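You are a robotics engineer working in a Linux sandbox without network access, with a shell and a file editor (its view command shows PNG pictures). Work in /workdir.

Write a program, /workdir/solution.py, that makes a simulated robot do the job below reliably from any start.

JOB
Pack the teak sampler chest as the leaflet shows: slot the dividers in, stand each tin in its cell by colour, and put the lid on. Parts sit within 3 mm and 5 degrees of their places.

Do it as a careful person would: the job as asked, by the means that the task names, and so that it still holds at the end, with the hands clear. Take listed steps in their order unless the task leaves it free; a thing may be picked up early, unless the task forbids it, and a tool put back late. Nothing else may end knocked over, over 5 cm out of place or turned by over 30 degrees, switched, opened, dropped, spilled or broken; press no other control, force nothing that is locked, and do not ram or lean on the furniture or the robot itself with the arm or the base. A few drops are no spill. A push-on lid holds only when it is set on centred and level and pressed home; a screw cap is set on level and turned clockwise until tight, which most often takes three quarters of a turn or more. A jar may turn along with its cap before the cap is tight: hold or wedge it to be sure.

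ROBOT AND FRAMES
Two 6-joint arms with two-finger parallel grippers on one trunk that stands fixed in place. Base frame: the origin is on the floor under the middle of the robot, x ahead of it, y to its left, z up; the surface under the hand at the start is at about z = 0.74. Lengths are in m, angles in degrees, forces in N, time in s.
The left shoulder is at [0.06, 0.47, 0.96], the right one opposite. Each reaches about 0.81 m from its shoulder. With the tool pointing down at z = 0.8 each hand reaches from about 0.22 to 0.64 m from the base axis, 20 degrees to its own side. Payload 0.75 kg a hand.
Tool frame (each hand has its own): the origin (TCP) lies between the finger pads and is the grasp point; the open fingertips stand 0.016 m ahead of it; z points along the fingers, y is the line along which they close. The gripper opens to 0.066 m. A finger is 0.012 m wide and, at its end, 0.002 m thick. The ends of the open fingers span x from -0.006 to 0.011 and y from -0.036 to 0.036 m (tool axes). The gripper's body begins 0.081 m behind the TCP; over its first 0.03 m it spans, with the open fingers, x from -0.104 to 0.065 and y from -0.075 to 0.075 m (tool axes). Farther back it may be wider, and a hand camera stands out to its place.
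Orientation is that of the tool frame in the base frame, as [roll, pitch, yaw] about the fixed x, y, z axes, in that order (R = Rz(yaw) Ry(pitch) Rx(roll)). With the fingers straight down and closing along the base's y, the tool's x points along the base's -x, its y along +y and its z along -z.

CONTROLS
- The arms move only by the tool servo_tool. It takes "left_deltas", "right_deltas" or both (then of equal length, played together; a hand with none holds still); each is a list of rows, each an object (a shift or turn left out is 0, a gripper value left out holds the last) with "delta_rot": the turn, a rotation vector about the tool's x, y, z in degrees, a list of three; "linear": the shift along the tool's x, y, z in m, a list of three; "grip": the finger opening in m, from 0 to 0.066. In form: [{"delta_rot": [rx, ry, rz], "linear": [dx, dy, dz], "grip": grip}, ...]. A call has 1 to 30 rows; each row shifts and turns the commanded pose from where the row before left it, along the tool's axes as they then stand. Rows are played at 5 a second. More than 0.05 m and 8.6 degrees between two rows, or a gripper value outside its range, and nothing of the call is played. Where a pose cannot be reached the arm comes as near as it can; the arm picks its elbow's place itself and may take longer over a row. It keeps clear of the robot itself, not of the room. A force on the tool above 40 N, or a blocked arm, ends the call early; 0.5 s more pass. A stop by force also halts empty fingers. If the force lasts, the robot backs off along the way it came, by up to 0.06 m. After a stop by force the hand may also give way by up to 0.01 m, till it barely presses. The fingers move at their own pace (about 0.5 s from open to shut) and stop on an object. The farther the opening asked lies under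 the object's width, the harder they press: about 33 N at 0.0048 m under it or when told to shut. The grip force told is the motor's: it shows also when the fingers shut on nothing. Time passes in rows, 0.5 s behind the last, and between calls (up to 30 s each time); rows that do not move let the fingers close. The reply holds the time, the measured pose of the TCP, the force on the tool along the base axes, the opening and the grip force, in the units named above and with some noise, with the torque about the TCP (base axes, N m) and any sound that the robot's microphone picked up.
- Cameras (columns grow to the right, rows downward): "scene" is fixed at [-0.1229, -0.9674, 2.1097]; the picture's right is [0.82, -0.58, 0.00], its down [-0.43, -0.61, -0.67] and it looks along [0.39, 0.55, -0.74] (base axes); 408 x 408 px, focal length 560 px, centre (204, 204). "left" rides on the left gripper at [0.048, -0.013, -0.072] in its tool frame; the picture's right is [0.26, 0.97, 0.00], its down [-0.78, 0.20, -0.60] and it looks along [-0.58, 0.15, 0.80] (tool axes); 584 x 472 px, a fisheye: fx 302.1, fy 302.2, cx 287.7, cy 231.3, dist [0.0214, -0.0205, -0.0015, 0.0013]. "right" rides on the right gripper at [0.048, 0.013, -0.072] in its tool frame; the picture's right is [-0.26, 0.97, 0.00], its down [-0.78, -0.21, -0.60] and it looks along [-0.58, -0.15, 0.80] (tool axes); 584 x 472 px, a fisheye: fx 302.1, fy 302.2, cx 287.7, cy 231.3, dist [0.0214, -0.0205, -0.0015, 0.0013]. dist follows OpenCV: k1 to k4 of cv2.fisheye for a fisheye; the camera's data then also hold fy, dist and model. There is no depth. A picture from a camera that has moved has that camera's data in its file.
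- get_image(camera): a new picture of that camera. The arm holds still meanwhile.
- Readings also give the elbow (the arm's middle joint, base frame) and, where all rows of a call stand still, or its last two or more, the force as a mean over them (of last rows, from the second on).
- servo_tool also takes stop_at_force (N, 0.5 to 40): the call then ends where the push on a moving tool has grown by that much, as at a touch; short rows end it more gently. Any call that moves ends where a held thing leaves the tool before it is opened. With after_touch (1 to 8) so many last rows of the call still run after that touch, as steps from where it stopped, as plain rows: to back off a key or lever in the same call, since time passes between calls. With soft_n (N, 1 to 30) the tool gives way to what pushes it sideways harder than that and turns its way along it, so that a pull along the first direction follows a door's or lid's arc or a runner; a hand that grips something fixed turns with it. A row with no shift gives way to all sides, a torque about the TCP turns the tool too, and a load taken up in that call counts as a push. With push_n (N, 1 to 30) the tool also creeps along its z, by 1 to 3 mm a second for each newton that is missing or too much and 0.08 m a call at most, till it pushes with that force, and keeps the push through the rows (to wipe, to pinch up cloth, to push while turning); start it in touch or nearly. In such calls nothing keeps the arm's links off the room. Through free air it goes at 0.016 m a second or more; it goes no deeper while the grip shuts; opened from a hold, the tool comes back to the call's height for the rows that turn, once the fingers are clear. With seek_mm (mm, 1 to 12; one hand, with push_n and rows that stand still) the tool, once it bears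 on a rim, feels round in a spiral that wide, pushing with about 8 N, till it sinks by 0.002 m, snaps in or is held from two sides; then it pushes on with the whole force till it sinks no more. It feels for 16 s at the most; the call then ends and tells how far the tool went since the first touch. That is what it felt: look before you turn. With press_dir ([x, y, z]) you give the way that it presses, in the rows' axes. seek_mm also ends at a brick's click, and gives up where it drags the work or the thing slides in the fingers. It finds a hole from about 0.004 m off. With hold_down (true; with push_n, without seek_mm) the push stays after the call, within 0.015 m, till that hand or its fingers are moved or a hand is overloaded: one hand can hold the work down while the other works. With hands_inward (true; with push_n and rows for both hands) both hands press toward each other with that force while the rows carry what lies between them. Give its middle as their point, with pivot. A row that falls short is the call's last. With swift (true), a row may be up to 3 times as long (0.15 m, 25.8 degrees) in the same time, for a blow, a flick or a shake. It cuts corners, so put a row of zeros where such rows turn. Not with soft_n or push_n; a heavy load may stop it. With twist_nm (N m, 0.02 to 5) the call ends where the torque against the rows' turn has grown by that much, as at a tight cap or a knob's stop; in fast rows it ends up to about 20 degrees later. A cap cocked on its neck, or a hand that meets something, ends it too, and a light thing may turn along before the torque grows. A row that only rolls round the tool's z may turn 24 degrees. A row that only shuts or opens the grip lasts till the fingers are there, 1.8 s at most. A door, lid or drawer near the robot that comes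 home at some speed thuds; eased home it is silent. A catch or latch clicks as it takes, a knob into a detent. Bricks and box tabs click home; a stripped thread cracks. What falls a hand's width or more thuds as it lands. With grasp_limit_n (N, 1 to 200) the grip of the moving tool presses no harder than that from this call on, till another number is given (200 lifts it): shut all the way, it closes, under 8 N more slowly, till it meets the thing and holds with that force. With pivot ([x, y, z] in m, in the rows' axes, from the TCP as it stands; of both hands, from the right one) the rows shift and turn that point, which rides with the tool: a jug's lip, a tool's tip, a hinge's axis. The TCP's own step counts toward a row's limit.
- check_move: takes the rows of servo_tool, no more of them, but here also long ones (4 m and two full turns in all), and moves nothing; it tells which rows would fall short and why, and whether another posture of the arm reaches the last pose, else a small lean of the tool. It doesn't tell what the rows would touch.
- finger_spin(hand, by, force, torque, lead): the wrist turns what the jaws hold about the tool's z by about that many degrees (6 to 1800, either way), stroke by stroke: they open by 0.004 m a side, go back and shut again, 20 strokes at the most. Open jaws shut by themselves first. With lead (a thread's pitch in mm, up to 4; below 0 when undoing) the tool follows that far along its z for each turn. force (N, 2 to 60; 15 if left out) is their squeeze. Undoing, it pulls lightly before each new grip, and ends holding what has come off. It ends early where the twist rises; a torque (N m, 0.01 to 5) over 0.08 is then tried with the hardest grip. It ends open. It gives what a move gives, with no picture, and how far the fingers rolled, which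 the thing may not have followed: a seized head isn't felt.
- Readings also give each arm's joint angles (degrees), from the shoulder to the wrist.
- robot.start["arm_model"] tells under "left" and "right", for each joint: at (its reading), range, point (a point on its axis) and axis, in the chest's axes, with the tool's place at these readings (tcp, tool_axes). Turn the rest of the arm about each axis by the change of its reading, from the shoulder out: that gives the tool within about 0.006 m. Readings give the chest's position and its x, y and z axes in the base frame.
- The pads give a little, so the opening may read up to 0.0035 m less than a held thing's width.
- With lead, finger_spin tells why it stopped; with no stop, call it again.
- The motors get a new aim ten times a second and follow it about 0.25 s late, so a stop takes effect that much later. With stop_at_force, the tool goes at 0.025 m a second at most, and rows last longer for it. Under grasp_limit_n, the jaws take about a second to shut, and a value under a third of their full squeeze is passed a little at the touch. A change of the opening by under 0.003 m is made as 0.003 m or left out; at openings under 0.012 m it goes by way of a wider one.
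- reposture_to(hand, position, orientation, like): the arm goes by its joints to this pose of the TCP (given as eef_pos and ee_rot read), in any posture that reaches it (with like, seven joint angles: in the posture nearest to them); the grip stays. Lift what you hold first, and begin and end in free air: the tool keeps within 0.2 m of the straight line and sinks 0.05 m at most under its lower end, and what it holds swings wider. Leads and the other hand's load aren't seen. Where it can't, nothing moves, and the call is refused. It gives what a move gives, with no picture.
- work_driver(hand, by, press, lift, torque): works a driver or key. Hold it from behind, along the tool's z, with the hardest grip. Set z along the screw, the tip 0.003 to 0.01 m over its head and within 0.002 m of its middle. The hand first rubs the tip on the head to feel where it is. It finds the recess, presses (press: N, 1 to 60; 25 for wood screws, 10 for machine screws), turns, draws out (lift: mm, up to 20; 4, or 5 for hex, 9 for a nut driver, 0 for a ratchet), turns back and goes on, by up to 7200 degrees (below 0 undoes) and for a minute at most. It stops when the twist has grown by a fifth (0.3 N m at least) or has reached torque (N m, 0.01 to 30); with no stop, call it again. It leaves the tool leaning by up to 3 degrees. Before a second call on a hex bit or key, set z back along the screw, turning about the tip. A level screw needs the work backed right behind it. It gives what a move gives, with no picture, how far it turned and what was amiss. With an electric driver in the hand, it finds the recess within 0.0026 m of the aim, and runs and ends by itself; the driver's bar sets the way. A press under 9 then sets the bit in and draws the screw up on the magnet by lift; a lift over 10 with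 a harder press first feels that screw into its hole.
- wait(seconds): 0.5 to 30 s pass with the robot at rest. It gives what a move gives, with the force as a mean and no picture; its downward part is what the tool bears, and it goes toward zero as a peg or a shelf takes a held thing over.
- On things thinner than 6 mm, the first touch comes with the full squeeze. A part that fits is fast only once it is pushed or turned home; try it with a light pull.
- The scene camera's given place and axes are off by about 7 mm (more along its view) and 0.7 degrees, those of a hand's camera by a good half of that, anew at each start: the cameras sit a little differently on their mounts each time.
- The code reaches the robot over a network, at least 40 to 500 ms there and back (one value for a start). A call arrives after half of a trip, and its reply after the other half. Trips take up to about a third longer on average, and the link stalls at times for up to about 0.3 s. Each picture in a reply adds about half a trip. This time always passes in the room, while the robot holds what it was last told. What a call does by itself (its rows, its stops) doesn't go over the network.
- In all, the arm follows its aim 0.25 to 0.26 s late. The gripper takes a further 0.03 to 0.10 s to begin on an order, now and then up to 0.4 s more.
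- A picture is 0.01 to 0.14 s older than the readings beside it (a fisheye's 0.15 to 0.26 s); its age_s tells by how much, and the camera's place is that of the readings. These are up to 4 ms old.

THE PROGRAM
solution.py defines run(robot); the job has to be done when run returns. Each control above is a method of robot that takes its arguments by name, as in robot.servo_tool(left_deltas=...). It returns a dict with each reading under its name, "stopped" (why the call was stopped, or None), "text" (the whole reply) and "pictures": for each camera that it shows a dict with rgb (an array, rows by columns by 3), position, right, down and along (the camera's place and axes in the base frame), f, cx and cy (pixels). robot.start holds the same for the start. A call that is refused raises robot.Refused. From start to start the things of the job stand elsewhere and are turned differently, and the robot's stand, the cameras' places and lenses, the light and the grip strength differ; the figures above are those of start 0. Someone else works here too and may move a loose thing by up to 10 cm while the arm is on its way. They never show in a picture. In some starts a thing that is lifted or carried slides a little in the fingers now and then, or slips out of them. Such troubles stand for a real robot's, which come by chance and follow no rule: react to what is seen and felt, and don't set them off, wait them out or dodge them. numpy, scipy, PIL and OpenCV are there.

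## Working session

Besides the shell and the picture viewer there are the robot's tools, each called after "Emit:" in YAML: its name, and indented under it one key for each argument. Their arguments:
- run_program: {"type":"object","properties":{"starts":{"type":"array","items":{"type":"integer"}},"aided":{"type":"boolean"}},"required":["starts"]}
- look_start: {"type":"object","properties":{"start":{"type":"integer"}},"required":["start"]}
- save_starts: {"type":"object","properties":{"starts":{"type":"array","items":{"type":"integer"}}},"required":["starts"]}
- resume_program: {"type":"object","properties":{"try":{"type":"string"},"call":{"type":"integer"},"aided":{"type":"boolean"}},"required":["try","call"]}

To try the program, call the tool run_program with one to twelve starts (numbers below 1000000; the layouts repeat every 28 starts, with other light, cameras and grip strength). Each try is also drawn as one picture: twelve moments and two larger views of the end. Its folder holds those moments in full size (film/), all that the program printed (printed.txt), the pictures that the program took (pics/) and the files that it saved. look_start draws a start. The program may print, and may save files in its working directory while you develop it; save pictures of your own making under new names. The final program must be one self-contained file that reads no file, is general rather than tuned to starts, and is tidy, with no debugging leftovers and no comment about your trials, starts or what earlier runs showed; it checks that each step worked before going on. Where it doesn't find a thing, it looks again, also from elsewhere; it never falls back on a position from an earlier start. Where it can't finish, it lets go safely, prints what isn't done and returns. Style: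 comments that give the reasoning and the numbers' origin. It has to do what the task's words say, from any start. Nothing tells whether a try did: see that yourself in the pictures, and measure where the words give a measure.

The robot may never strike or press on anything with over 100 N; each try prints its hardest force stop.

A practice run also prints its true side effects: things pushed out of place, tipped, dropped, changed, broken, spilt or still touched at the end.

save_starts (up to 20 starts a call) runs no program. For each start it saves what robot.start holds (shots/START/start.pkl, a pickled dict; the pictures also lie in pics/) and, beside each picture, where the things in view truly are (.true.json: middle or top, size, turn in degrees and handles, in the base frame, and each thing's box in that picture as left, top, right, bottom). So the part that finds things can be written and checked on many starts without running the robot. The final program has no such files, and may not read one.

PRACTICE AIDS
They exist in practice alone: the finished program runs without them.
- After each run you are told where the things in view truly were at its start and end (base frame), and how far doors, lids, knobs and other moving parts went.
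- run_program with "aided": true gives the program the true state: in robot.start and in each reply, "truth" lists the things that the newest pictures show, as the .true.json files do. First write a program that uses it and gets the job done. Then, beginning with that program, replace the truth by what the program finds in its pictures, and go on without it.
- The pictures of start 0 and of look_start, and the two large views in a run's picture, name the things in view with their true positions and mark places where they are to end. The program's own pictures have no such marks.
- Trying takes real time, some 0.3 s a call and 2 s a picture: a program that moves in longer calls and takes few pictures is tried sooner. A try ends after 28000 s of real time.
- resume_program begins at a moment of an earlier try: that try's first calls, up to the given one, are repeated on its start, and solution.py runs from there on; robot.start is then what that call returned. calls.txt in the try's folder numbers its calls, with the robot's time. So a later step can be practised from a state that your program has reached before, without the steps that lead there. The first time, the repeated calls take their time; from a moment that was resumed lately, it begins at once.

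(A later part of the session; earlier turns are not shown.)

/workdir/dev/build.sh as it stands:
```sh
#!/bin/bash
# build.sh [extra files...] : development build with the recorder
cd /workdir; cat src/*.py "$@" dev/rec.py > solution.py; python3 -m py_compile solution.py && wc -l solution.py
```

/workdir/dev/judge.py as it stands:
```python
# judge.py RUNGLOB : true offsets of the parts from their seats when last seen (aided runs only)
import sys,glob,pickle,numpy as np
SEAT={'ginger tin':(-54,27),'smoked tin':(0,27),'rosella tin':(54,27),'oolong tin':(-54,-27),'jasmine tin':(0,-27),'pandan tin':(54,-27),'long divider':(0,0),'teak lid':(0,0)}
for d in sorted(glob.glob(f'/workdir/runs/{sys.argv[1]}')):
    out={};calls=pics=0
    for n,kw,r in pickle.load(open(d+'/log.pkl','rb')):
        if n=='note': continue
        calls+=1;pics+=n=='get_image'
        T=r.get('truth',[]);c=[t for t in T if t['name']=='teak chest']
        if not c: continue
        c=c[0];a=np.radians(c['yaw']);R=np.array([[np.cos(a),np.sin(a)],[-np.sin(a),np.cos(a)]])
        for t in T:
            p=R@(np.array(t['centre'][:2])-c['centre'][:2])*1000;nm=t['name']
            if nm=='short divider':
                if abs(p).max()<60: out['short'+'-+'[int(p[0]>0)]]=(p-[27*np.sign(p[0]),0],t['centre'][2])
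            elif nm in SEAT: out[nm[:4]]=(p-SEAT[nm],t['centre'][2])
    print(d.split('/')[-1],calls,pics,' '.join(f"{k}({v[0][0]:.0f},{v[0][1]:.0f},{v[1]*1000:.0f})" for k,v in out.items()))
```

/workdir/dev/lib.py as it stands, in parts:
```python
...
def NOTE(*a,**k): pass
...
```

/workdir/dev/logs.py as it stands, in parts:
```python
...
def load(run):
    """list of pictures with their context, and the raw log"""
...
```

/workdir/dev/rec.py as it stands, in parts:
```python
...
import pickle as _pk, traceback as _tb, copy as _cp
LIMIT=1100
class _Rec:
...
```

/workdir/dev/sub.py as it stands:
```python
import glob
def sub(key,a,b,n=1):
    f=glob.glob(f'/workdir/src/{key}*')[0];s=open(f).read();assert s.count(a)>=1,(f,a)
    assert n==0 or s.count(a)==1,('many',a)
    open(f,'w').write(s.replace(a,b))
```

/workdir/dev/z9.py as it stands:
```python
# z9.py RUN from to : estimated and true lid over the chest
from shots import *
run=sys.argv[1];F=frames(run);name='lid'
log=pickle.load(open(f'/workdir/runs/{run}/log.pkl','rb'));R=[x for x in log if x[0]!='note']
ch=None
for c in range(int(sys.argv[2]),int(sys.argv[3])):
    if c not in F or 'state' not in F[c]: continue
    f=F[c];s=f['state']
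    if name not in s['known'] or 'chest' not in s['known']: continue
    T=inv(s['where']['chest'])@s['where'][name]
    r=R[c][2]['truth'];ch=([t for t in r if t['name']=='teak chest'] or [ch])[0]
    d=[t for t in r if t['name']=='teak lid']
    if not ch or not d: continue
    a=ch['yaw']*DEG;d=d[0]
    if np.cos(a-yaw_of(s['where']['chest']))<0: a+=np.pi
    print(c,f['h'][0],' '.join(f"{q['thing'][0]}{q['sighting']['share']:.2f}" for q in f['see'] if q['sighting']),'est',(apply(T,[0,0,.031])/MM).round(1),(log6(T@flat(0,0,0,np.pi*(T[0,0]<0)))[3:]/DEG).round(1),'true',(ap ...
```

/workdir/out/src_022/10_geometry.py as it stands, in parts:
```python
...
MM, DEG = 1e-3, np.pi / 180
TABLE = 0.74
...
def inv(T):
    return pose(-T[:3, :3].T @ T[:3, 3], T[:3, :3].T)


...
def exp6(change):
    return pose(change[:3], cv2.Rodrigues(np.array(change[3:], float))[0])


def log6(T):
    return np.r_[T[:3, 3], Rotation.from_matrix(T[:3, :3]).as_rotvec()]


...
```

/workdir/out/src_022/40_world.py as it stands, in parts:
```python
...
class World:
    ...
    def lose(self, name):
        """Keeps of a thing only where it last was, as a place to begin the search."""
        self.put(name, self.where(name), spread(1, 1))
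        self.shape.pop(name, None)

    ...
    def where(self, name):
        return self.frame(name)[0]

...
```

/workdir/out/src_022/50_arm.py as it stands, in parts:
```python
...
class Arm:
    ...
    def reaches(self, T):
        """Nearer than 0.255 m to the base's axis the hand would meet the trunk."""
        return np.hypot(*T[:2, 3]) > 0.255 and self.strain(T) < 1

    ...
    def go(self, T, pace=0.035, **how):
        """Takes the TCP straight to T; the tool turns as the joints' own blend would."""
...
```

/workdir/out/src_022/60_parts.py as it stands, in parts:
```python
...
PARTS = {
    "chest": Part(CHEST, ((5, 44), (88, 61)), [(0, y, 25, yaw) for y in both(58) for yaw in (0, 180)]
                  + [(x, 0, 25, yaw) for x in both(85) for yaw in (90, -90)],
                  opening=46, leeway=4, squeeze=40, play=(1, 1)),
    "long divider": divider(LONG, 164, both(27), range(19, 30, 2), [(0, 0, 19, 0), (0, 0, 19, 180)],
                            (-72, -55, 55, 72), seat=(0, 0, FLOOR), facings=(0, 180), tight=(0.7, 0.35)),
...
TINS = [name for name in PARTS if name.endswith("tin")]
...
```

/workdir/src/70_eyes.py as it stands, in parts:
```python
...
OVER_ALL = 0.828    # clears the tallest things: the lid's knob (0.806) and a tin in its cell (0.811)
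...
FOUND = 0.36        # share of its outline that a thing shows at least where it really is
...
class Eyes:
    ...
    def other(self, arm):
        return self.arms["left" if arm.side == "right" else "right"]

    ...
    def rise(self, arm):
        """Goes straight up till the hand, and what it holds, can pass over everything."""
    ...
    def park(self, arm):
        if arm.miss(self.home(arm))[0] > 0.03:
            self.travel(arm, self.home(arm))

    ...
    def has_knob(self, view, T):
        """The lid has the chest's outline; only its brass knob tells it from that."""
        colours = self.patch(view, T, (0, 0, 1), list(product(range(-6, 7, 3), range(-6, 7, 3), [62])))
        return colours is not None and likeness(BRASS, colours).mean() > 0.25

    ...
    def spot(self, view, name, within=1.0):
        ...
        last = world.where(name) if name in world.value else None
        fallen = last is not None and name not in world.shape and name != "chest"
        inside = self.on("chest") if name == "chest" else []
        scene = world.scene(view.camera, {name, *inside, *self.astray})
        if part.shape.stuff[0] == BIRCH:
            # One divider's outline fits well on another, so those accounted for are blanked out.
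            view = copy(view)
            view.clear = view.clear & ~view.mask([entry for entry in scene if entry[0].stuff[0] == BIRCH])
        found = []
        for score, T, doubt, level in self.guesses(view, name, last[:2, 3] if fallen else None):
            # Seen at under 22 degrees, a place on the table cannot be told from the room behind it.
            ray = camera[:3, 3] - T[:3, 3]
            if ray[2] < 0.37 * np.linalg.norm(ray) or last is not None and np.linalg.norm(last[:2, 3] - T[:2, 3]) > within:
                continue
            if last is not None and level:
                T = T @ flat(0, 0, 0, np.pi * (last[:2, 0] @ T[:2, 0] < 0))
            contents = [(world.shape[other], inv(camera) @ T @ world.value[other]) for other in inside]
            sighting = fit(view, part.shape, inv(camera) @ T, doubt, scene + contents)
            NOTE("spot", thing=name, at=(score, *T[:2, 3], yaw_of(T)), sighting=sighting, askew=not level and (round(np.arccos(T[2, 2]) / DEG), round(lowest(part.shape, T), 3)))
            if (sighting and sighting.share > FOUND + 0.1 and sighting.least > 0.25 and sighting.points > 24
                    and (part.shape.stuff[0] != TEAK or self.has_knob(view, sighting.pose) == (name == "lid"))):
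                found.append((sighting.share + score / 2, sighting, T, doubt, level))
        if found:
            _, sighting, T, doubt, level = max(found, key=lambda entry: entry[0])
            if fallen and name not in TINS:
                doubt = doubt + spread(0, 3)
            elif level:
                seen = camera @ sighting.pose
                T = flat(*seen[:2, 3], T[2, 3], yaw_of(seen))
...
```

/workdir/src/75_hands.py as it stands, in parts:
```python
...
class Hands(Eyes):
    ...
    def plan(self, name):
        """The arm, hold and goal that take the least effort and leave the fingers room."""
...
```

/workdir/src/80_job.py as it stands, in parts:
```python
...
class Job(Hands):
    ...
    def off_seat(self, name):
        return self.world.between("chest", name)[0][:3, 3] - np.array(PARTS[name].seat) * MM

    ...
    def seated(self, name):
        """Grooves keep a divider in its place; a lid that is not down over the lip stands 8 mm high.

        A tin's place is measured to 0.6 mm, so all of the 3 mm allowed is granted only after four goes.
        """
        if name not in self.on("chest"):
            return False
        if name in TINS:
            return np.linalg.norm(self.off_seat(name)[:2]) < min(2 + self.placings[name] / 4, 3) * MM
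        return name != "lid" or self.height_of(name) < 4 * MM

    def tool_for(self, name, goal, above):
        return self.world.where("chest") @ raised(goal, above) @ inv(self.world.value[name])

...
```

```bash
cd /workdir/dev; python3 - <<'E'
from sub import sub
sub('80','''A tin's place is measured to 0.6 mm, so all of the 3 mm allowed is granted only after four goes.''','''A tin's place is measured to 0.6 mm, so the 3 mm allowed are granted only bit by bit, with each go.''')
sub('80','''min(2 + self.placings[name] / 4, 3) * MM''','''min(1.5 + self.placings[name] / 4, 3) * MM''')
sub('70','''            if (sighting and sighting.share > FOUND + 0.1 and sighting.least > 0.25 and sighting.points > 24
                    and (part.shape.stuff[0] != TEAK or self.has_knob(view, sighting.pose) == (name == "lid"))):''','''            if (sighting and sighting.share > FOUND + 0.1 and sighting.least > 0.25 and sighting.points > (60 if teak else 24)
                    and (not teak or self.has_knob(view, sighting.pose) == (name == "lid"))):''')
sub('70','''        found = []
        for score, T, doubt, level in''','''        found, teak = [], part.shape.stuff[0] == TEAK
        for score, T, doubt, level in''')
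E
python3 z9.py 023_start64 380 404 | cut -c1-200;  python3 z9.py 023_start65 372 398 | cut -c1-200
```

```text
382 l l0.91 est [  0.1   1.  116. ] [ 0.7 -0.4 -0. ] true [  1.   2. 116.] tilt 0 yaw 0.0 chest [0.322, -0.001] hand [2.8 0.1 8.8] [  0.36 179.56  -0.12]
383 r c0.66 l0.85 est [  0.9   3.1 116.4] [ 0.4 -0.5  0. ] true [  1.   2. 116.] tilt 0 yaw 0.0 chest [0.322, -0.001] hand [ 2.8 -0.   8.9] [  0.4  179.59  -0.27]
385 l l0.91 est [ -4.   -7.4 117.5] [ 3.2 -1.9 -0. ] true [ -4.  -8. 117.] tilt 3 yaw 0.0 chest [0.322, -0.001] hand [2.8 0.  8.9] [  0.39 179.59  -0.23]
386 r c0.64 l0.74 est [ -3.7  -7.1 117.5] [ 3.  -2.  -0.3] true [ -4.  -8. 117.] tilt 3 yaw 0.0 chest [0.322, -0.001] hand [2.8 0.  8.9] [  0.4  179.6   -0.27]
388 l l0.91 est [-2.7 -4.5 86.5] [ 3.4 -2.5 -0.2] true [-3. -5. 86.] tilt 4 yaw 0.0 chest [0.322, -0.001] hand [2.7 0.  8.9] [  0.4  179.59  -0.2 ]
389 r l0.53 est [-3.1 -4.7 86.6] [ 3.2 -2.5 -0.3] true [-3. -5. 86.] tilt 4 yaw 0.0 chest [0.322, -0.001] hand [ 2.7 -0.   8.9] [  0.42 179.62  -0.29]
394 l l0.94 est [ 1.5  1.2 71.1] [ 0.3 -0.2 -0.2] true [-1. -1. 71.] tilt 0 yaw 0.0 chest [0.321, 0.001] hand [ 2.6 -0.1  8.6] [  0.13 179.52  -0.24]
395 r l0.63 est [-2.6 -0.4 73.6] [ 0.9  0.1 -0.2] true [-1. -1. 71.] tilt 0 yaw 0.0 chest [0.321, 0.001] hand [-1.3  0.1  6.4] [  0.21 179.28   1.09]
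398 l l0.93 est [-1.2  0.3 71.9] [ 0.3  0.2 -0.1] true [ 0.  0. 71.] tilt 0 yaw 0.0 chest [0.322, 0.0] hand [ 3. -0.  8.] [  0.07 179.7   -0.08]
399 r l0.55 est [-0.8  0.3 71.9] [ 0.4  0.  -0.3] true [ 0.  0. 71.] tilt 0 yaw 0.0 chest [0.322, 0.0] hand [3. 0. 8.] [  0.   179.72   0.03]
403 r l0.51 est [-1.9 -0.3 72.9] [ 0.9  0.1 -0.2] true [ 0.  0. 71.] tilt 0 yaw 0.0 chest [0.322, 0.0] hand 
373 l l0.90 est [ -4.   -5.9 115.9] [ 3.  -2.1  0. ] true [ -4.8  -6.2 116. ] tilt 3 yaw 0.0 chest [0.312, -0.008] hand [3.2 0.  9. ] [  0.1  179.65   0.08]
374 r c0.69 l0.84 est [ -3.7  -5.4 115.8] [ 2.9 -2.3 -0.1] true [ -4.8  -6.2 116. ] tilt 3 yaw 0.0 chest [0.312, -0.008] hand [ 3.2 -0.   9. ] [  0.11 179.66   0.06]
376 l l0.92 est [-3.4 -4.6 84.1] [ 3.2 -2.2  0.1] true [-4.8 -5.2 84. ] tilt 4 yaw 1.0 chest [0.312, -0.008] hand [ 3.2 -0.   9.1] [  0.14 179.65   0.03]
377 r l0.70 est [-5.9 -5.6 85.7] [ 3.9 -2.2  0.3] true [-4.8 -5.2 84. ] tilt 4 yaw 1.0 chest [0.312, -0.008] hand [1.  0.2 7.5] [  0.28 179.78   1.33]
379 l l0.93 est [-1.5 -3.9 78.7] [ 3.2 -1.4  0.2] true [-1.9 -4.1 78. ] tilt 3 yaw 1.0 chest [0.312, -0.008] hand [3.2 0.  9. ] [  0.15 178.47   0.34]
380 r l0.73 est [-2.  -3.4 78.7] [ 3.8 -1.5  0. ] true [-1.9 -4.1 78. ] tilt 3 yaw 1.0 chest [0.312, -0.008] hand [3.1 0.2 8.9] [  0.05 178.55   0.7 ]
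382 l l0.92 est [-4.6 -5.7 88. ] [ 2.7 -1.8 -0. ] true [-4.8 -5.2 87. ] tilt 3 yaw 0.0 chest [0.312, -0.008] hand [3.2 0.  9. ] [  0.07 178.45   0.37]
383 r l0.59 est [-3.8 -5.7 87.6] [ 2.5 -2.1 -0. ] true [-4.8 -5.2 87. ] tilt 3 yaw 0.0 chest [0.312, -0.008] hand [ 3.2 -0.1  9. ] [  0.12 178.48   0.2 ]
388 l l0.91 est [ 1.4  0.8 70.8] [ 0.2 -0.1 -0.2] true [-1. -1. 71.] tilt 0 yaw 0.0 chest [0.31, -0.006] hand [3.  0.1 8.7] [ -0.5  178.32   0.3 ]
389 r l0.66 est [-3.6 -0.4 73.4] [0.7 0.2 0. ] true [-1. -1. 71.] tilt 0 yaw 0.0 chest [0.31, -0.006] hand [-1.7  0.2  6.2] [ -0.11 178.08   1.31]
392 l l0.92 est [ 0.5 -0.9 71.2] [ 0.1  0.  -0.2] true [ 0. -1. 71.] tilt 0 yaw 0.0 chest [0.31, -0.007] hand [3.6 0.1 8. ] [ -0.48 178.51   0.37]
393 r l0.71 est [-0.8  0.4 71.9] [ 0.5  0.1 -0.3] true [ 0. -1. 71.] tilt 0 yaw 0.0 chest [0.31, -0.007] hand [3.5 0.2 8. ] [ -0.54 178.59   0.61]
397 r l0.54 est [-1.4 -0.2 72.5] [ 0.7 -0.1 -0.2] true [ 0. -1. 71.] tilt 0 yaw 0.0 chest [0.31, -0.007] hand 
```

```bash
cd /workdir/dev; cat > slips.py <<'E'
import sys,glob,pickle,numpy as np
for d in sorted(glob.glob('/workdir/runs/*')):
    try: L=pickle.load(open(d+'/log.pkl','rb'))
    except Exception: continue
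    grip={};prev=None;name=''
    for n,kw,r in L:
        if n=='note':
            if kw['name']=='phase' and kw['text'].startswith('pick'): name=kw['text']
            continue
        if n=='servo_tool':
            h='left' if 'left_deltas' in kw else 'right'
            if 'grasp_limit_n' in kw: grip[h]=(np.array(r[h+'_eef_pos']),r['time'])
            if 'left the tool' in r['text'] and h in grip:
                print(d[-11:],name[5:30].ljust(26),'since grip',((np.array(r[h+'_eef_pos'])-grip[h][0])*1000).round(),round(r['time']-grip[h][1],1),'s')
E
python3 slips.py
```

```text
015_start10 lid left                   since grip [ 3. -1. 88.] 2.6 s
/015_start4 white tin right            since grip [ 0.  0. 85.] 3.2 s
/015_start8 yellow tin right           since grip [-1. -0. 81.] 2.7 s
017_start22 black tin right            since grip [ 1.  2. 91.] 3.6 s
017_start22 lid left                   since grip [ 2.  1. 67.] 2.3 s
021_start51 yellow tin right lean 0    since grip [-1. -0. 68.] 2.8 s
022_start58 second short divider left  since grip [ 4. -4. 31.] 1.6 s
022_start58 blue tin right lean 0      since grip [-110.  103.   83.] 5.5 s
022_start58 green tin right lean 0     since grip [-0. -1. 77.] 2.4 s
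022_start58 lid left lean 12           since grip [ -24. -223.   53.] 34.8 s
```

```bash
cd /workdir/dev; cat > x_way.py <<'E'


# ---- harness: let some parts fall somewhere on their way to the chest ----
_place = Job.place
_todo = None
def place(job, plan):
    global _todo, _rng
    name, arm = plan.name, plan.arm
    if _todo is None:
        _rng = np.random.default_rng(int(abs(job.robot.start["left_eef_pos"][0] + job.robot.start["right_eef_pos"][1]) * 1e4) + SEED)
        _todo = [_rng.choice([n for n in PARTS if "divider" in n]), *_rng.choice(TINS, 2, replace=False), "lid"]
    if name not in _todo or job.world.where(name)[2, 3] > TABLE + 0.03 or np.linalg.norm(job.off_seat(name)) < 0.02:
        return _place(job, plan)
    _todo.remove(name)
    job.rise(arm)
    job.park(job.other(arm))
    a, b = arm.tool, job.tool_for(name, plan.goal, OVER_ALL - TABLE - PARTS[name].seat[2] * MM)
    t = _rng.uniform(0.15, 1.0)
    T = a @ exp6(np.r_[0, 0, 0, log6(inv(a) @ b)[3:] * t + _rng.normal(0, 4, 3) * DEG])
    T[:3, 3] = a[:3, 3] + t * (b[:3, 3] - a[:3, 3])
    arm.go(T if arm.reaches(T) else a, pace=0.025, free=False)
    arm.held = None
    arm.grip(round(arm.width, 3) + 0.012)
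    job.world.lose(name)
    NOTE("phase", text=f"DROPPED {name} {t:.2f}")
Job.place = place
SEED = 0
E
sed -i 's/^LIMIT=1100/LIMIT=1400/' rec.py; cat brief.py; ./build.sh dev/x_way.py
```

```text
# brief.py RUNGLOB : one line of events a run, apart from the plain course
import sys,glob,pickle,re,collections
for d in sorted(glob.glob(f'/workdir/runs/{sys.argv[1]}')):
    out=[];seen=collections.Counter();calls=0
    for n,kw,r in pickle.load(open(d+'/log.pkl','rb')):
        if n!='note': calls+=1;continue
        if kw['name']=='stopped': out.append(f"{kw['call']} STOP")
        if kw['name']!='phase': continue
        t=kw['text']
        if t.startswith('pick'):
            k=re.sub(r' (left|right).*','',t);seen[k]+=1
            if seen[k]==1: continue
        if re.match(r'pick|SETBACK|adopt|HIND|put down|hand over|DROP|REFUS|Trace|    wider',t):
            t=re.sub(r' lean \d+ ?| strain.*| divider|the |\[.*',' ',t).replace('SETBACK','!').replace(' or a neighbour has been','');out.append(f"{kw['call']} {' '.join(t.split())[:50]}")
    print(d.split('/')[-1],calls,'|','; '.join(out)[:int(sys.argv[2]) if len(sys.argv)>2 else 700])
1898 solution.py
```

Emit:
run_program:
  starts: [67,68,69,70]
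  aided: true

```text
start 67: the program ran to its end; ended at 820 s after 569 calls; force stops 0; side effects: none; picture: runs/024_start67/film.png
truly, at the start (base frame, m): teak chest middle [0.568, -0.091, 0.764], turned 1.0 degrees; long divider middle [0.536, 0.125, 0.76], turned 8.0 degrees; short divider middle [0.531, 0.165, 0.76], turned 8.0 degrees; short divider middle [0.541, 0.085, 0.76], turned 8.0 degrees; ginger tin middle [0.602, -0.343, 0.773], turned -47.0 degrees; smoked tin middle [0.536, -0.433, 0.773], turned -81.0 degrees; rosella tin middle [0.589, -0.266, 0.773], turned -64.0 degrees; oolong tin middle [0.523, -0.356, 0.773], turned -98.0 degrees; jasmine tin middle [0.614, -0.42, 0.773], turned -30.0 degrees; pandan tin middle [0.51, -0.279, 0.773], turned -115.0 degrees; teak lid middle [0.517, 0.265, 0.775], turned 8.0 degrees; tin tray middle [0.562, -0.349, 0.746], turned -81.0 degrees; woodwork tray middle [0.526, 0.199, 0.747], turned -82.0 degrees
truly, at the end (base frame, m): teak chest middle [0.312, -0.003, 0.764], turned 89.0 degrees; teak lid middle [0.312, -0.004, 0.811], turned -91.0 degrees; green t-shirt middle [0.517, 0.502, 0.777], its own corners (two of the hem, then the upper outer ends) [[0.507, 0.419, 0.742], [0.489, 0.509, 0.742], [0.618, 0.519, 0.741], [0.442, 0.445, 0.741]], the middle of its top edge [0.586, 0.59, 0.747], 17% lying open; woodwork tray middle [0.527, 0.21, 0.747], turned -82.0 degrees; tin tray middle [0.562, -0.349, 0.746], turned -81.0 degrees
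The chest is packed and closed.

start 68: the program ran to its end; ended at 976 s after 572 calls; force stops 0; side effects: none; picture: runs/024_start68/film.png
truly, at the start (base frame, m): teak chest middle [0.542, 0.067, 0.764], turned -170.0 degrees; long divider middle [0.528, 0.248, 0.76], turned 2.0 degrees; short divider middle [0.526, 0.288, 0.76], turned 2.0 degrees; short divider middle [0.53, 0.208, 0.76], turned 2.0 degrees; ginger tin middle [0.595, -0.198, 0.773], turned -51.0 degrees; smoked tin middle [0.522, -0.283, 0.773], turned -85.0 degrees; rosella tin middle [0.588, -0.12, 0.773], turned -68.0 degrees; oolong tin middle [0.515, -0.205, 0.773], turned -102.0 degrees; jasmine tin middle [0.601, -0.276, 0.773], turned -34.0 degrees; pandan tin middle [0.508, -0.127, 0.773], turned -119.0 degrees; teak lid middle [0.522, 0.389, 0.775], turned 2.0 degrees; tin tray middle [0.555, -0.202, 0.746], turned -85.0 degrees; woodwork tray middle [0.525, 0.323, 0.747], turned -88.0 degrees
truly, at the end (base frame, m): teak chest middle [0.313, -0.019, 0.764], turned 88.0 degrees; long divider middle [0.313, -0.019, 0.768], turned -92.0 degrees; short divider middle [0.313, 0.008, 0.768], turned -2.0 degrees; short divider middle [0.312, -0.046, 0.768], turned -2.0 degrees; ginger tin middle [0.284, -0.071, 0.781], turned -68.0 degrees; smoked tin middle [0.289, 0.03, 0.795], turned 107.0 degrees; rosella tin middle [0.588, -0.12, 0.773], turned -68.0 degrees; oolong tin middle [0.515, -0.205, 0.773], turned -102.0 degrees; jasmine tin middle [0.601, -0.276, 0.773], turned -34.0 degrees; pandan tin middle [0.508, -0.127, 0.773], turned -119.0 degrees; teak lid middle [0.522, 0.388, 0.775], turned 2.0 degrees; woodwork tray middle [0.525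, 0.321, 0.747], turned -88.0 degrees; tin tray middle [0.555, -0.202, 0.746], turned -85.0 degrees; green t-shirt middle [0.517, 0.602, 0.777], its own corners (two of the hem, then the upper outer ends) [[0.507, 0.519, 0.742], [0.489, 0.609, 0.742], [0.618, 0.619, 0.741], [0.442, 0.545, 0.741]], the middle of its top edge [0.586, 0.69, 0.747], 17% lying open
Stopped, as the black tin is nowhere to be seen. Not in place: black tin, red tin, blue tin, white tin, green tin, lid.

start 69: the program ran to its end; ended at 499 s after 296 calls; force stops 0; side effects: none; picture: runs/024_start69/film.png
truly, at the start (base frame, m): teak chest middle [0.569, 0.023, 0.764], turned -113.0 degrees; long divider middle [0.544, 0.231, 0.76], turned -7.0 degrees; short divider middle [0.549, 0.27, 0.76], turned -7.0 degrees; short divider middle [0.539, 0.191, 0.76], turned -7.0 degrees; ginger tin middle [0.587, -0.262, 0.773], turned -70.0 degrees; smoked tin middle [0.49, -0.318, 0.773], turned -104.0 degrees; rosella tin middle [0.606, -0.186, 0.773], turned -87.0 degrees; oolong tin middle [0.51, -0.242, 0.773], turned -121.0 degrees; jasmine tin middle [0.568, -0.337, 0.773], turned -53.0 degrees; pandan tin middle [0.529, -0.166, 0.773], turned -138.0 degrees; teak lid middle [0.561, 0.371, 0.775], turned -7.0 degrees; tin tray middle [0.548, -0.252, 0.746], turned -104.0 degrees; woodwork tray middle [0.553, 0.305, 0.747], turned -97.0 degrees
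truly, at the end (base frame, m): teak chest middle [0.302, -0.013, 0.764], turned -90.0 degrees; long divider middle [0.302, -0.013, 0.768], turned -90.0 degrees; short divider middle [0.302, -0.04, 0.768], turned 0.0 degrees; short divider middle [0.302, 0.014, 0.768], turned 0.0 degrees; ginger tin middle [0.209, -0.338, 0.762], turned 43.0 degrees; smoked tin middle [0.49, -0.318, 0.773], turned -104.0 degrees; rosella tin middle [0.606, -0.186, 0.773], turned -87.0 degrees; oolong tin middle [0.512, -0.249, 0.773], turned -124.0 degrees; jasmine tin middle [0.568, -0.337, 0.773], turned -53.0 degrees; pandan tin middle [0.53, -0.166, 0.773], turned -138.0 degrees; teak lid middle [0.561, 0.371, 0.775], turned -7.0 degrees; tin tray middle [0.548, -0.252, 0.746], turned -104.0 degrees; woodwork tray middle [0.553, 0.306, 0.747], turned -97.0 degrees; green t-shirt middle [0.517, 0.603, 0.777], its own corners (two of the hem, then the upper outer ends) [[0.507, 0.519, 0.742], [0.489, 0.61, 0.742], [0.618, 0.619, 0.741], [0.442, 0.545, 0.741]], the middle of its top edge [0.586, 0.691, 0.747], 17% lying open
Stopped, as the yellow tin is nowhere to be seen. Not in place: yellow tin, black tin, red tin, blue tin, white tin, green tin, lid.

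start 70: the program ran to its end; ended at 747 s after 539 calls; force stops 0; side effects: none; picture: runs/024_start70/film.png
truly, at the start (base frame, m): teak chest middle [0.565, 0.04, 0.764], turned -90.0 degrees; long divider middle [0.586, 0.223, 0.76], turned 2.0 degrees; short divider middle [0.584, 0.263, 0.76], turned 2.0 degrees; short divider middle [0.587, 0.183, 0.76], turned 2.0 degrees; ginger tin middle [0.607, -0.21, 0.773], turned -44.0 degrees; smoked tin middle [0.545, -0.303, 0.773], turned -78.0 degrees; rosella tin middle [0.591, -0.134, 0.773], turned -61.0 degrees; oolong tin middle [0.529, -0.227, 0.773], turned -95.0 degrees; jasmine tin middle [0.623, -0.287, 0.773], turned -27.0 degrees; pandan tin middle [0.513, -0.15, 0.773], turned -112.0 degrees; teak lid middle [0.581, 0.364, 0.775], turned 2.0 degrees; woodwork tray middle [0.583, 0.298, 0.747], turned -88.0 degrees
truly, at the end (base frame, m): teak chest middle [0.313, -0.011, 0.764], turned -91.0 degrees; teak lid middle [0.314, -0.011, 0.811], turned -91.0 degrees; woodwork tray middle [0.583, 0.3, 0.747], turned -88.0 degrees; tin tray middle [0.568, -0.219, 0.746], turned -78.0 degrees; green t-shirt middle [0.517, 0.602, 0.777], its own corners (two of the hem, then the upper outer ends) [[0.507, 0.519, 0.742], [0.489, 0.609, 0.742], [0.618, 0.619, 0.741], [0.442, 0.545, 0.741]], the middle of its top edge [0.586, 0.69, 0.747], 17% lying open
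The chest is packed and closed.
```

```bash
cd /workdir/dev; sed -i 's/r.pick|SETBACK|adopt|HIND|put down|hand over|DROP|REFUS|Trace|    wider.,t)/r"pick|SETBACK|adopt|HIND|put down|hand over|DROP|REFUS|Trace",t) and "neighbour is not" not in t/' brief.py; python3 brief.py '024_*' 1200; python3 judge.py '024_*'; cat > drops.py <<'E'
# drops.py GLOB : where things truly came to lie after a drop
import sys,glob,pickle,numpy as np
TR={'lid':'teak lid','long divider':'long divider','yellow tin':'ginger tin','black tin':'smoked tin','red tin':'rosella tin','blue tin':'oolong tin','white tin':'jasmine tin','green tin':'pandan tin'}
for d in sorted(glob.glob(f'/workdir/runs/{sys.argv[1]}')):
    want=None
    for n,kw,r in pickle.load(open(d+'/log.pkl','rb')):
        if n=='note':
            t=kw.get('text','')
            if t.startswith('DROPPED'): want=(kw['call'],t[8:].rsplit(' ',1)[0],t)
            if 'slipped out' in t: want=(kw['call'],t[12:].split(' slipped')[0],t)
        elif want and n=='get_image':
            T=[t for t in r.get('truth',[]) if t['name']==TR.get(want[1],'short divider')]
            if T: print(d[-7:],want[0],want[2],[(t['centre'],t['tilt']) for t in T]);want=None
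E
python3 drops.py '024_*'
```

```text
024_start67 570 | 11 pick chest right; 46 DROPPED long 0.49; 56 pick long left fallen; 78 hand over long; 235 pick yellow tin right; 281 DROPPED black tin 0.67; 285 pick black tin right fallen; 295 hand over black tin; 378 DROPPED blue tin 0.29; 386 pick blue tin right fallen; 399 hand over blue tin; 522 DROPPED lid 0.38; 526 pick lid left
024_start68 573 | 33 pick long left; 157 DROPPED second short 0.33; 161 pick second short left fallen; 174 STOP; 175 ! second short slipped out of fingers; 180 pick second short left fallen; 197 ! fingers missed second short; 197 pick second short left fallen; 210 ! fingers missed second short; 210 pick second short left fallen; 216 pick second short left; 276 ! second short cannot be put in as it is held; 278 ! second short cannot be put in as it is held; 279 ! second short cannot be put in as it is held; 279 put down second short; 294 pick second short left fallen; 316 hand over second short; 415 pick yellow tin right; 465 pick yellow tin right; 512 DROPPED black tin 0.95
024_start69 297 | 36 pick long left; 87 DROPPED first short 0.36; 91 pick first short left fallen; 111 ! fingers missed first short; 111 pick first short left fallen; 131 hand over first short; 237 pick yellow tin right; 248 DROPPED yellow tin 0.24
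024_start70 540 | 10 pick chest left; 89 DROPPED first short 0.19; 93 pick first short left; 181 pick yellow tin right; 234 DROPPED black tin 0.31; 242 pick black tin right; 263 ! black tin does not show in hand; 267 ! black tin does not show in hand; 270 ! black tin does not show in hand; 270 put down black tin; 282 pick black tin right; 325 STOP; 326 ! red tin slipped out of fingers; 330 pick red tin right; 358 pick red tin right; 495 DROPPED lid 0.47; 499 pick lid left
024_start67 570 204 long(0,0,768) ging(1,-1,781) smok(-0,1,781) rose(-0,-1,781) oolo(0,1,781) jasm(-2,-0,781) pand(-1,-1,781) teak(-1,-0,811) short-(0,-0,768) short+(-0,0,768)
024_start68 573 227 long(0,0,768) ging(1,0,781) smok(48,-1,795) rose(-145,-305,773) oolo(-125,-181,773) jasm(-247,-270,773) pand(-155,-172,773) teak(414,-195,775) short-(-0,0,768) short+(-0,1,768)
024_start69 297 110 long(0,0,768) ging(379,-120,762) smok(305,161,773) rose(119,277,773) oolo(290,237,773) jasm(324,293,773) pand(99,255,773) teak(-384,259,775) short-(0,0,768) short+(0,-0,768)
024_start70 540 200 long(0,0,768) ging(-1,1,781) smok(1,1,781) rose(-1,-0,781) oolo(-1,0,781) jasm(-1,-0,781) pand(0,-0,781) teak(-0,1,811) short-(-0,1,768) short+(-0,0,768)
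start67 46 DROPPED long divider 0.49 [([0.416, 0.06, 0.742], 90)]
start67 281 DROPPED black tin 0.67 [([0.416, -0.212, 0.762], 89)]
start67 378 DROPPED blue tin 0.29 [([0.432, -0.261, 0.769], 104)]
start67 522 DROPPED lid 0.38 [([0.437, 0.158, 0.784], 1)]
start68 157 DROPPED second short divider 0.33 [([0.501, 0.223, 0.752], 114), ([0.304, -0.03, 0.768], 0)]
start68 175 SETBACK the second short divider slipped out of the fingers [([0.501, 0.224, 0.753], 116), ([0.304, -0.03, 0.768], 0)]
start68 512 DROPPED black tin 0.95 [([0.289, 0.03, 0.795], 130)]
start69 87 DROPPED first short divider 0.36 [([0.549, 0.271, 0.76], 0), ([0.441, 0.12, 0.742], 90)]
start69 248 DROPPED yellow tin 0.24 [([0.209, -0.338, 0.762], 89)]
start70 89 DROPPED first short divider 0.19 [([0.517, 0.21, 0.765], 6), ([0.587, 0.184, 0.76], 0)]
start70 234 DROPPED black tin 0.31 [([0.488, -0.216, 0.781], 9)]
start70 326 SETBACK the red tin slipped out of the fingers [([0.58, -0.123, 0.773], 0)]
start70 495 DROPPED lid 0.47 [([0.458, 0.167, 0.779], 6)]
```

```bash
cd /workdir/dev; python3 story.py 024_start70 hs 234 284 | grep -vE "see (chest|long|first|second|lid|yel|red|blue|white|green)" | cut -c1-140; python3 shots.py 024_start70 "[242,250,252,256,258,263]" 3 0.7
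```

```text
== 024_start70
234 DROPPED black tin 0.31
234 search black tin
236     spotted black tin [ 0.488 -0.212  0.757] False 1 0.84 29
238     spotted black tin [ 0.485 -0.208  0.759] False 3 0.48 57
240     spotted black tin [ 0.486 -0.214  0.758] False 3 0.80 56
242     see black tin (0.73, 69)
242 pick black tin right lean 0 
244     see black tin (0.65, 54)
244   hover 30 [-3.   0.3 51.  -0.1 -0.   0.1]
246     see black tin (0.58, 78)
246   hover 30 [-0.1 -0.6  0.9 -0.1  0.1  0.4]
248     see black tin (0.6, 93)
248   hover 0 [ 0.4  1.2  1.3  0.1  0.3 -0.3]
250   gripped 44.0 of 45.0 miss 1.8 0.5
252     see black tin (0.55, 66)
252 carry black tin
255     see black tin (0.63, 63)
258     see black tin (0.58, 66)
258   hover 5.4 entry [-0.23 -0.74] [-0.16  0.22 -0.06] miss [0.23 0.74]
260     see black tin (0.57, 65)
260   dipped to 35.6: 30.6 [ 2.2 -0.9 30.1]
263     see black tin (0.05, 65)
263 SETBACK the black tin does not show in the hand
265     see black tin (0.07, 65)
265 carry black tin
267     see black tin (0.07, 61)
267 SETBACK the black tin does not show in the hand
268     see black tin (0.04, 60)
268 carry black tin
270     see black tin (0.09, 61)
270 SETBACK the black tin does not show in the hand
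270 put down black tin
278   final [] 
278 search black tin
280     spotted black tin [ 0.313 -0.26   0.744] True 0 0.97 28
282     see black tin (0.9, 50)
282 pick black tin right lean 0 
284     see black tin (0.97, 58)
284   hover 29 [ 0.1  0.1 51.6 -0.   0.1  0. ]
```

View /workdir/out/t.png

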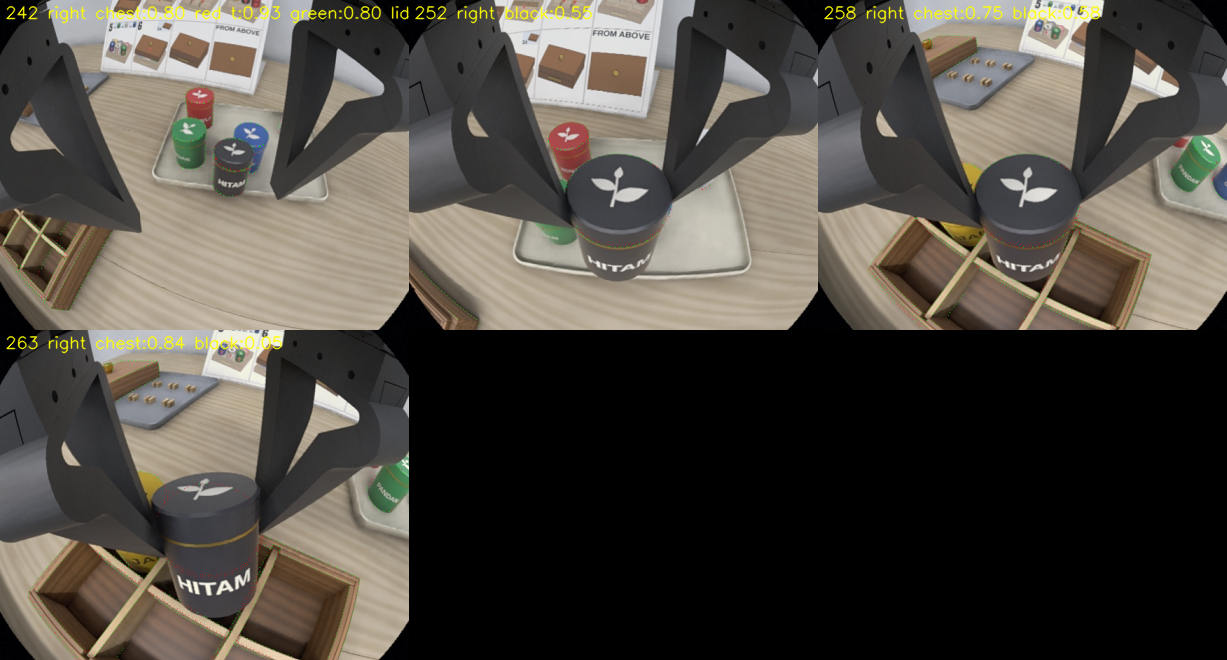

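```bash
cd /workdir; wc -l src/*; cat dev/build.sh; cat src/10_geometry.py src/20_shapes.py
```

```text
  125 src/10_geometry.py
  116 src/20_shapes.py
  310 src/30_vision.py
  129 src/40_world.py
  158 src/50_arm.py
  103 src/60_parts.py
  307 src/70_eyes.py
  255 src/75_hands.py
  336 src/80_job.py
 1839 total
#!/bin/bash
# build.sh [extra files...] : development build with the recorder
cd /workdir; cat src/*.py "$@" dev/rec.py > solution.py; python3 -m py_compile solution.py && wc -l solution.py
from collections import Counter, namedtuple
from contextlib import suppress
from copy import copy
from dataclasses import dataclass
from functools import lru_cache
from itertools import product

import cv2
import numpy as np
from scipy import ndimage
from scipy.spatial import ConvexHull
from scipy.spatial.transform import Rotation

cv2.setNumThreads(1)
MM, DEG = 1e-3, np.pi / 180
TABLE = 0.74


# ---------------------------------------------------------------------------
# Poses are 4 x 4 matrices; a small change of a pose is a shift and a rotation
# vector, both in the pose's own axes.
# ---------------------------------------------------------------------------

def pose(place=(0, 0, 0), axes=np.eye(3)):
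    T = np.eye(4)
    T[:3, :3], T[:3, 3] = axes, place
    return T


def inv(T):
    return pose(-T[:3, :3].T @ T[:3, 3], T[:3, :3].T)


def apply(T, points):
    return np.asarray(points) @ T[:3, :3].T + T[:3, 3]


def exp6(change):
    return pose(change[:3], cv2.Rodrigues(np.array(change[3:], float))[0])


def log6(T):
    return np.r_[T[:3, 3], Rotation.from_matrix(T[:3, :3]).as_rotvec()]


def rot_y(a):
    return np.array([[np.cos(a), 0, np.sin(a)], [0, 1, 0], [-np.sin(a), 0, np.cos(a)]])


def rot_z(a):
    return np.array([[np.cos(a), -np.sin(a), 0], [np.sin(a), np.cos(a), 0], [0, 0, 1]])


def flat(x, y, z, yaw=0.0):
    return pose((x, y, z), rot_z(yaw))


def yaw_of(T):
    return np.arctan2(T[1, 0], T[0, 0])


def wrap(angle, period=2 * np.pi):
    return (angle + period / 2) % period - period / 2


def ramp(x, zero, one):
    return np.clip((x - zero) / (one - zero), 0, 1)


def carry(T):
    """Turns a small change given in a frame into the same change in T's axes."""
    R, (x, y, z) = T[:3, :3], T[:3, 3]
    cross = np.array([[0, -z, y], [z, 0, -x], [-y, x, 0]])
    return np.block([[R.T, -R.T @ cross], [np.zeros((3, 3)), R.T]])


def carried(covariance, T):
    return carry(T) @ covariance @ carry(T).T


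# ---------------------------------------------------------------------------
# The arm: three links and a ball wrist, as in robot.start["arm_model"].
# ---------------------------------------------------------------------------

SHOULDER = {"left": np.array([0.06, 0.47, 0.96]), "right": np.array([0.06, -0.47, 0.96])}
UPPER_ARM, FOREARM, HAND = np.array([0.06, 0, 0.3]), 0.3, 0.1997


def joint_frames(side, q):
    """The frame that each joint turns, and last the tool's."""
    waist = pose(SHOULDER[side], rot_z(q[0]))
    shoulder = waist @ pose(axes=rot_y(q[1]))
    elbow = shoulder @ pose(UPPER_ARM, rot_y(q[2]))
    forearm = elbow @ pose((0, 0, FOREARM), rot_z(q[3]))
    wrist = forearm @ pose(axes=rot_y(q[4]))
    return waist, shoulder, elbow, forearm, wrist, wrist @ pose((0, 0, HAND), rot_z(q[5]))


def tool_pose(side, q):
    return joint_frames(side, q)[-1]


def joints_for(side, T):
    """Elbow-up joint angles; the elbow is straight where T lies too far."""
    w = T[:3, 3] - HAND * T[:3, 2] - SHOULDER[side]
    upper, kink = np.linalg.norm(UPPER_ARM), np.arctan2(UPPER_ARM[0], UPPER_ARM[2])
    bend = np.arccos(np.clip((w @ w - upper ** 2 - FOREARM ** 2) / (2 * upper * FOREARM), -1, 1))
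    waist = np.arctan2(w[1], w[0])
    shoulder = (np.arctan2(np.hypot(w[0], w[1]), w[2]) - kink
                - np.arctan2(FOREARM * np.sin(bend), upper + FOREARM * np.cos(bend)))
    M = (rot_z(waist) @ rot_y(shoulder + bend + kink)).T @ T[:3, :3]
    return np.array([waist, shoulder, bend + kink, np.arctan2(M[1, 2], M[0, 2]),
                     np.arccos(np.clip(M[2, 2], -1, 1)), np.arctan2(M[2, 1], -M[2, 0])])


def joint_jacobian(side, q):
    """The tool's small change, in its own axes, for each joint's."""
    frames = joint_frames(side, q)
    return np.stack([carry(inv(frame) @ frames[-1])[:, 3 + axis]
                     for frame, axis in zip(frames, (2, 1, 1, 2, 1, 2))], 1)


def pointing(yaw, lean=0.0):
    """Tool axes with the fingers down, the camera looking toward yaw, leant that way."""
    return rot_z(yaw) @ rot_y(-lean) @ np.diag([-1.0, 1, -1])


# ---------------------------------------------------------------------------
# Shapes: unions of convex solids, each of one stuff, in mm about the middle
# of the thing's foot.
# ---------------------------------------------------------------------------

(NOTHING, ROBOT, TEAK, GROOVE, BIRCH, BRASS,
 YELLOW, BLACK, RED, BLUE, WHITE, GREEN) = range(12)
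STEP = 1.0 * MM


class Shape:
    def __init__(self, *solids):
        planes, points, along, faces, owner = [], [], [], [], []
        for number, (_, corners) in enumerate(solids):
            corners = np.array(corners) * MM
            hull = ConvexHull(corners)
            own, face = np.unique(hull.equations.round(7), axis=0, return_inverse=True)
            face = face.ravel()
            planes.append(own)
            for i, k in np.argwhere(face[:, None] < face[hull.neighbors]):
                a, b = corners[np.delete(hull.simplices[i], k)]
                count = int(np.ceil(np.linalg.norm(b - a) / STEP))
                points.append(a + np.outer((np.arange(count) + 0.5) / count, b - a))
                along += [(b - a) / count] * count
                faces += [own[[face[i], face[hull.neighbors[i, k]]], :3]] * count
                owner += [number] * count
        self.stuff = np.array([stuff for stuff, _ in solids])
        self.corners = np.vstack([corners for _, corners in solids]) * MM
        self.planes = np.vstack(planes).astype("f4")
        self.solid = np.repeat(np.arange(len(solids)), [len(p) for p in planes])
        self.first = np.searchsorted(self.solid, np.arange(len(solids)))
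        self.points, self.along = np.vstack(points), np.array(along)
        self.faces, self.owner = np.array(faces), np.array(owner)
        self.sharp = (self.faces[:, 0] * self.faces[:, 1]).sum(1) < 0.8
        self.middle = (self.corners.min(0) + self.corners.max(0)) / 2
        self.radius = np.linalg.norm(self.corners - self.middle, axis=1).max()

    def cast(self, eye, rays):
        """Depth (inf for a miss), solid and normal of the face that each ray meets."""
        slope = self.planes[:, :3] @ rays.T.astype("f4")
        slope[slope == 0] = 1e-9
        t = -(self.planes @ np.r_[eye, 1].astype("f4"))[:, None] / slope
        entering = np.where(slope < 0, t, -np.inf)
        enter = np.maximum.reduceat(entering, self.first)
        leave = np.minimum.reduceat(np.where(slope > 0, t, np.inf), self.first)
        enter[(enter > leave) | (enter < 0)] = np.inf
        solid = enter.argmin(0)
        plane = np.where(self.solid[:, None] == solid, entering, -np.inf).argmax(0)
        return enter.min(0), solid, self.planes[plane, :3]

    def gap(self, points):
        """How far at least the nearest of these points lies outside."""
        return np.maximum.reduceat(self.planes[:, :3] @ points.T + self.planes[:, 3:], self.first).min()


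def box(stuff, xs, ys, zs):
    return stuff, [(x, y, z) for x in xs for y in ys for z in zs]


def turned(stuff, *rings, sides=28):
    """A round solid from (radius, height) rings."""
    angles = np.arange(sides) * 2 * np.pi / sides
    grow = 2 / (1 + np.cos(np.pi / sides))
    return stuff, [(grow * r * np.cos(a), grow * r * np.sin(a), z) for r, z in rings for a in angles]


def both(v):
    return -v, v


def chest_shape():
    """182 x 128 on 3 mm feet: a shoulder at 40, a lip up to 48, six grooves 5 wide."""
    solids = [box(TEAK, both(91), both(64), (3.1, 12.7))]
    for s in (-1, 1):
        solids += [box(TEAK, (s * 84, s * 91), both(64), (3.1, 40)),
                   box(TEAK, both(91), (s * 57, s * 64), (3.1, 40)),
                   box(TEAK, (s * 79.3, s * 85.3), both(58.3), (5, 48)),
                   box(TEAK, both(85.3), (s * 52.3, s * 58.3), (5, 48)),
                   box(GROOVE, (s * 79.25, s * 83), both(2.6), (12.7, 48.05))]
        solids += [box(GROOVE, (x - 2.6, x + 2.6), (s * 52.25, s * 56), (12.7, 48.05)) for x in both(27)]
    return Shape(*solids)


CHEST = chest_shape()
# The long divider is notched from above, the short ones from below.
LONG = Shape(box(BIRCH, both(82), both(2), (0, 16)),
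             *[box(BIRCH, xs, both(2), (0, 32)) for xs in ((-82, -29.55), both(24.45), (29.55, 82))])
SHORT = Shape(box(BIRCH, both(55), both(2), (16, 32)),
              *[box(BIRCH, xs, both(2), (0, 32)) for xs in ((-55, -2.55), (2.55, 55))])
LID = Shape(box(TEAK, both(91), both(64), (0, 40)), turned(BRASS, (9, 39), (9, 54), sides=16),
            turned(BRASS, (11, 54), (11, 60), (9, 62), sides=16))


def tin_shape(colour):
    """The cap's chamfer shows as two edges; with only one, a fit may take either and err by 3 mm."""
    return Shape(turned(colour, (21.5, 0), (21.5, 46)), turned(colour, (22.5, 46), (22.5, 57.25), (21.75, 58)))


@lru_cache(8)
def gripper_shape(opening):
    """Two fingers, each a wedge on a root, and the body; measured from their outlines."""
    wedge = [(8.64, 0, 16), (-1.2, 0, 16), (8.64, 2, 16), (-1.2, 2, 16), (19.03, 24.37, -36.06),
             (19.03, 4, -36.06), (-27.03, 7.12, -56), (-22, 24.37, -50)]
    root = [(x, y, z) for y in (6.9, 24.4) for x, z in
            ((19, -36), (27.9, -46), (29, -52), (19, -65), (19, -85), (-16.5, -85), (-16.5, -56))]
    return Shape(*[(ROBOT, (np.array(part) + (0, opening / MM / 2, 0)) * (1, side, 1))
                   for side in (1, -1) for part in (wedge, root)],
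                 box(ROBOT, (-104, 65), both(75), (-150, -81)))


def bulk(opening):
    """Points that outline a gripper with its camera, and the camera's view toward the pads."""
    camera = [*product((30, 50, 70), (-30, -10, 10, 30), (-81, -58)), *np.linspace((48, 0, -72), (20, 0, -30), 5)]
    return np.vstack([gripper_shape(opening).points[::5], np.array(camera) * MM])
```

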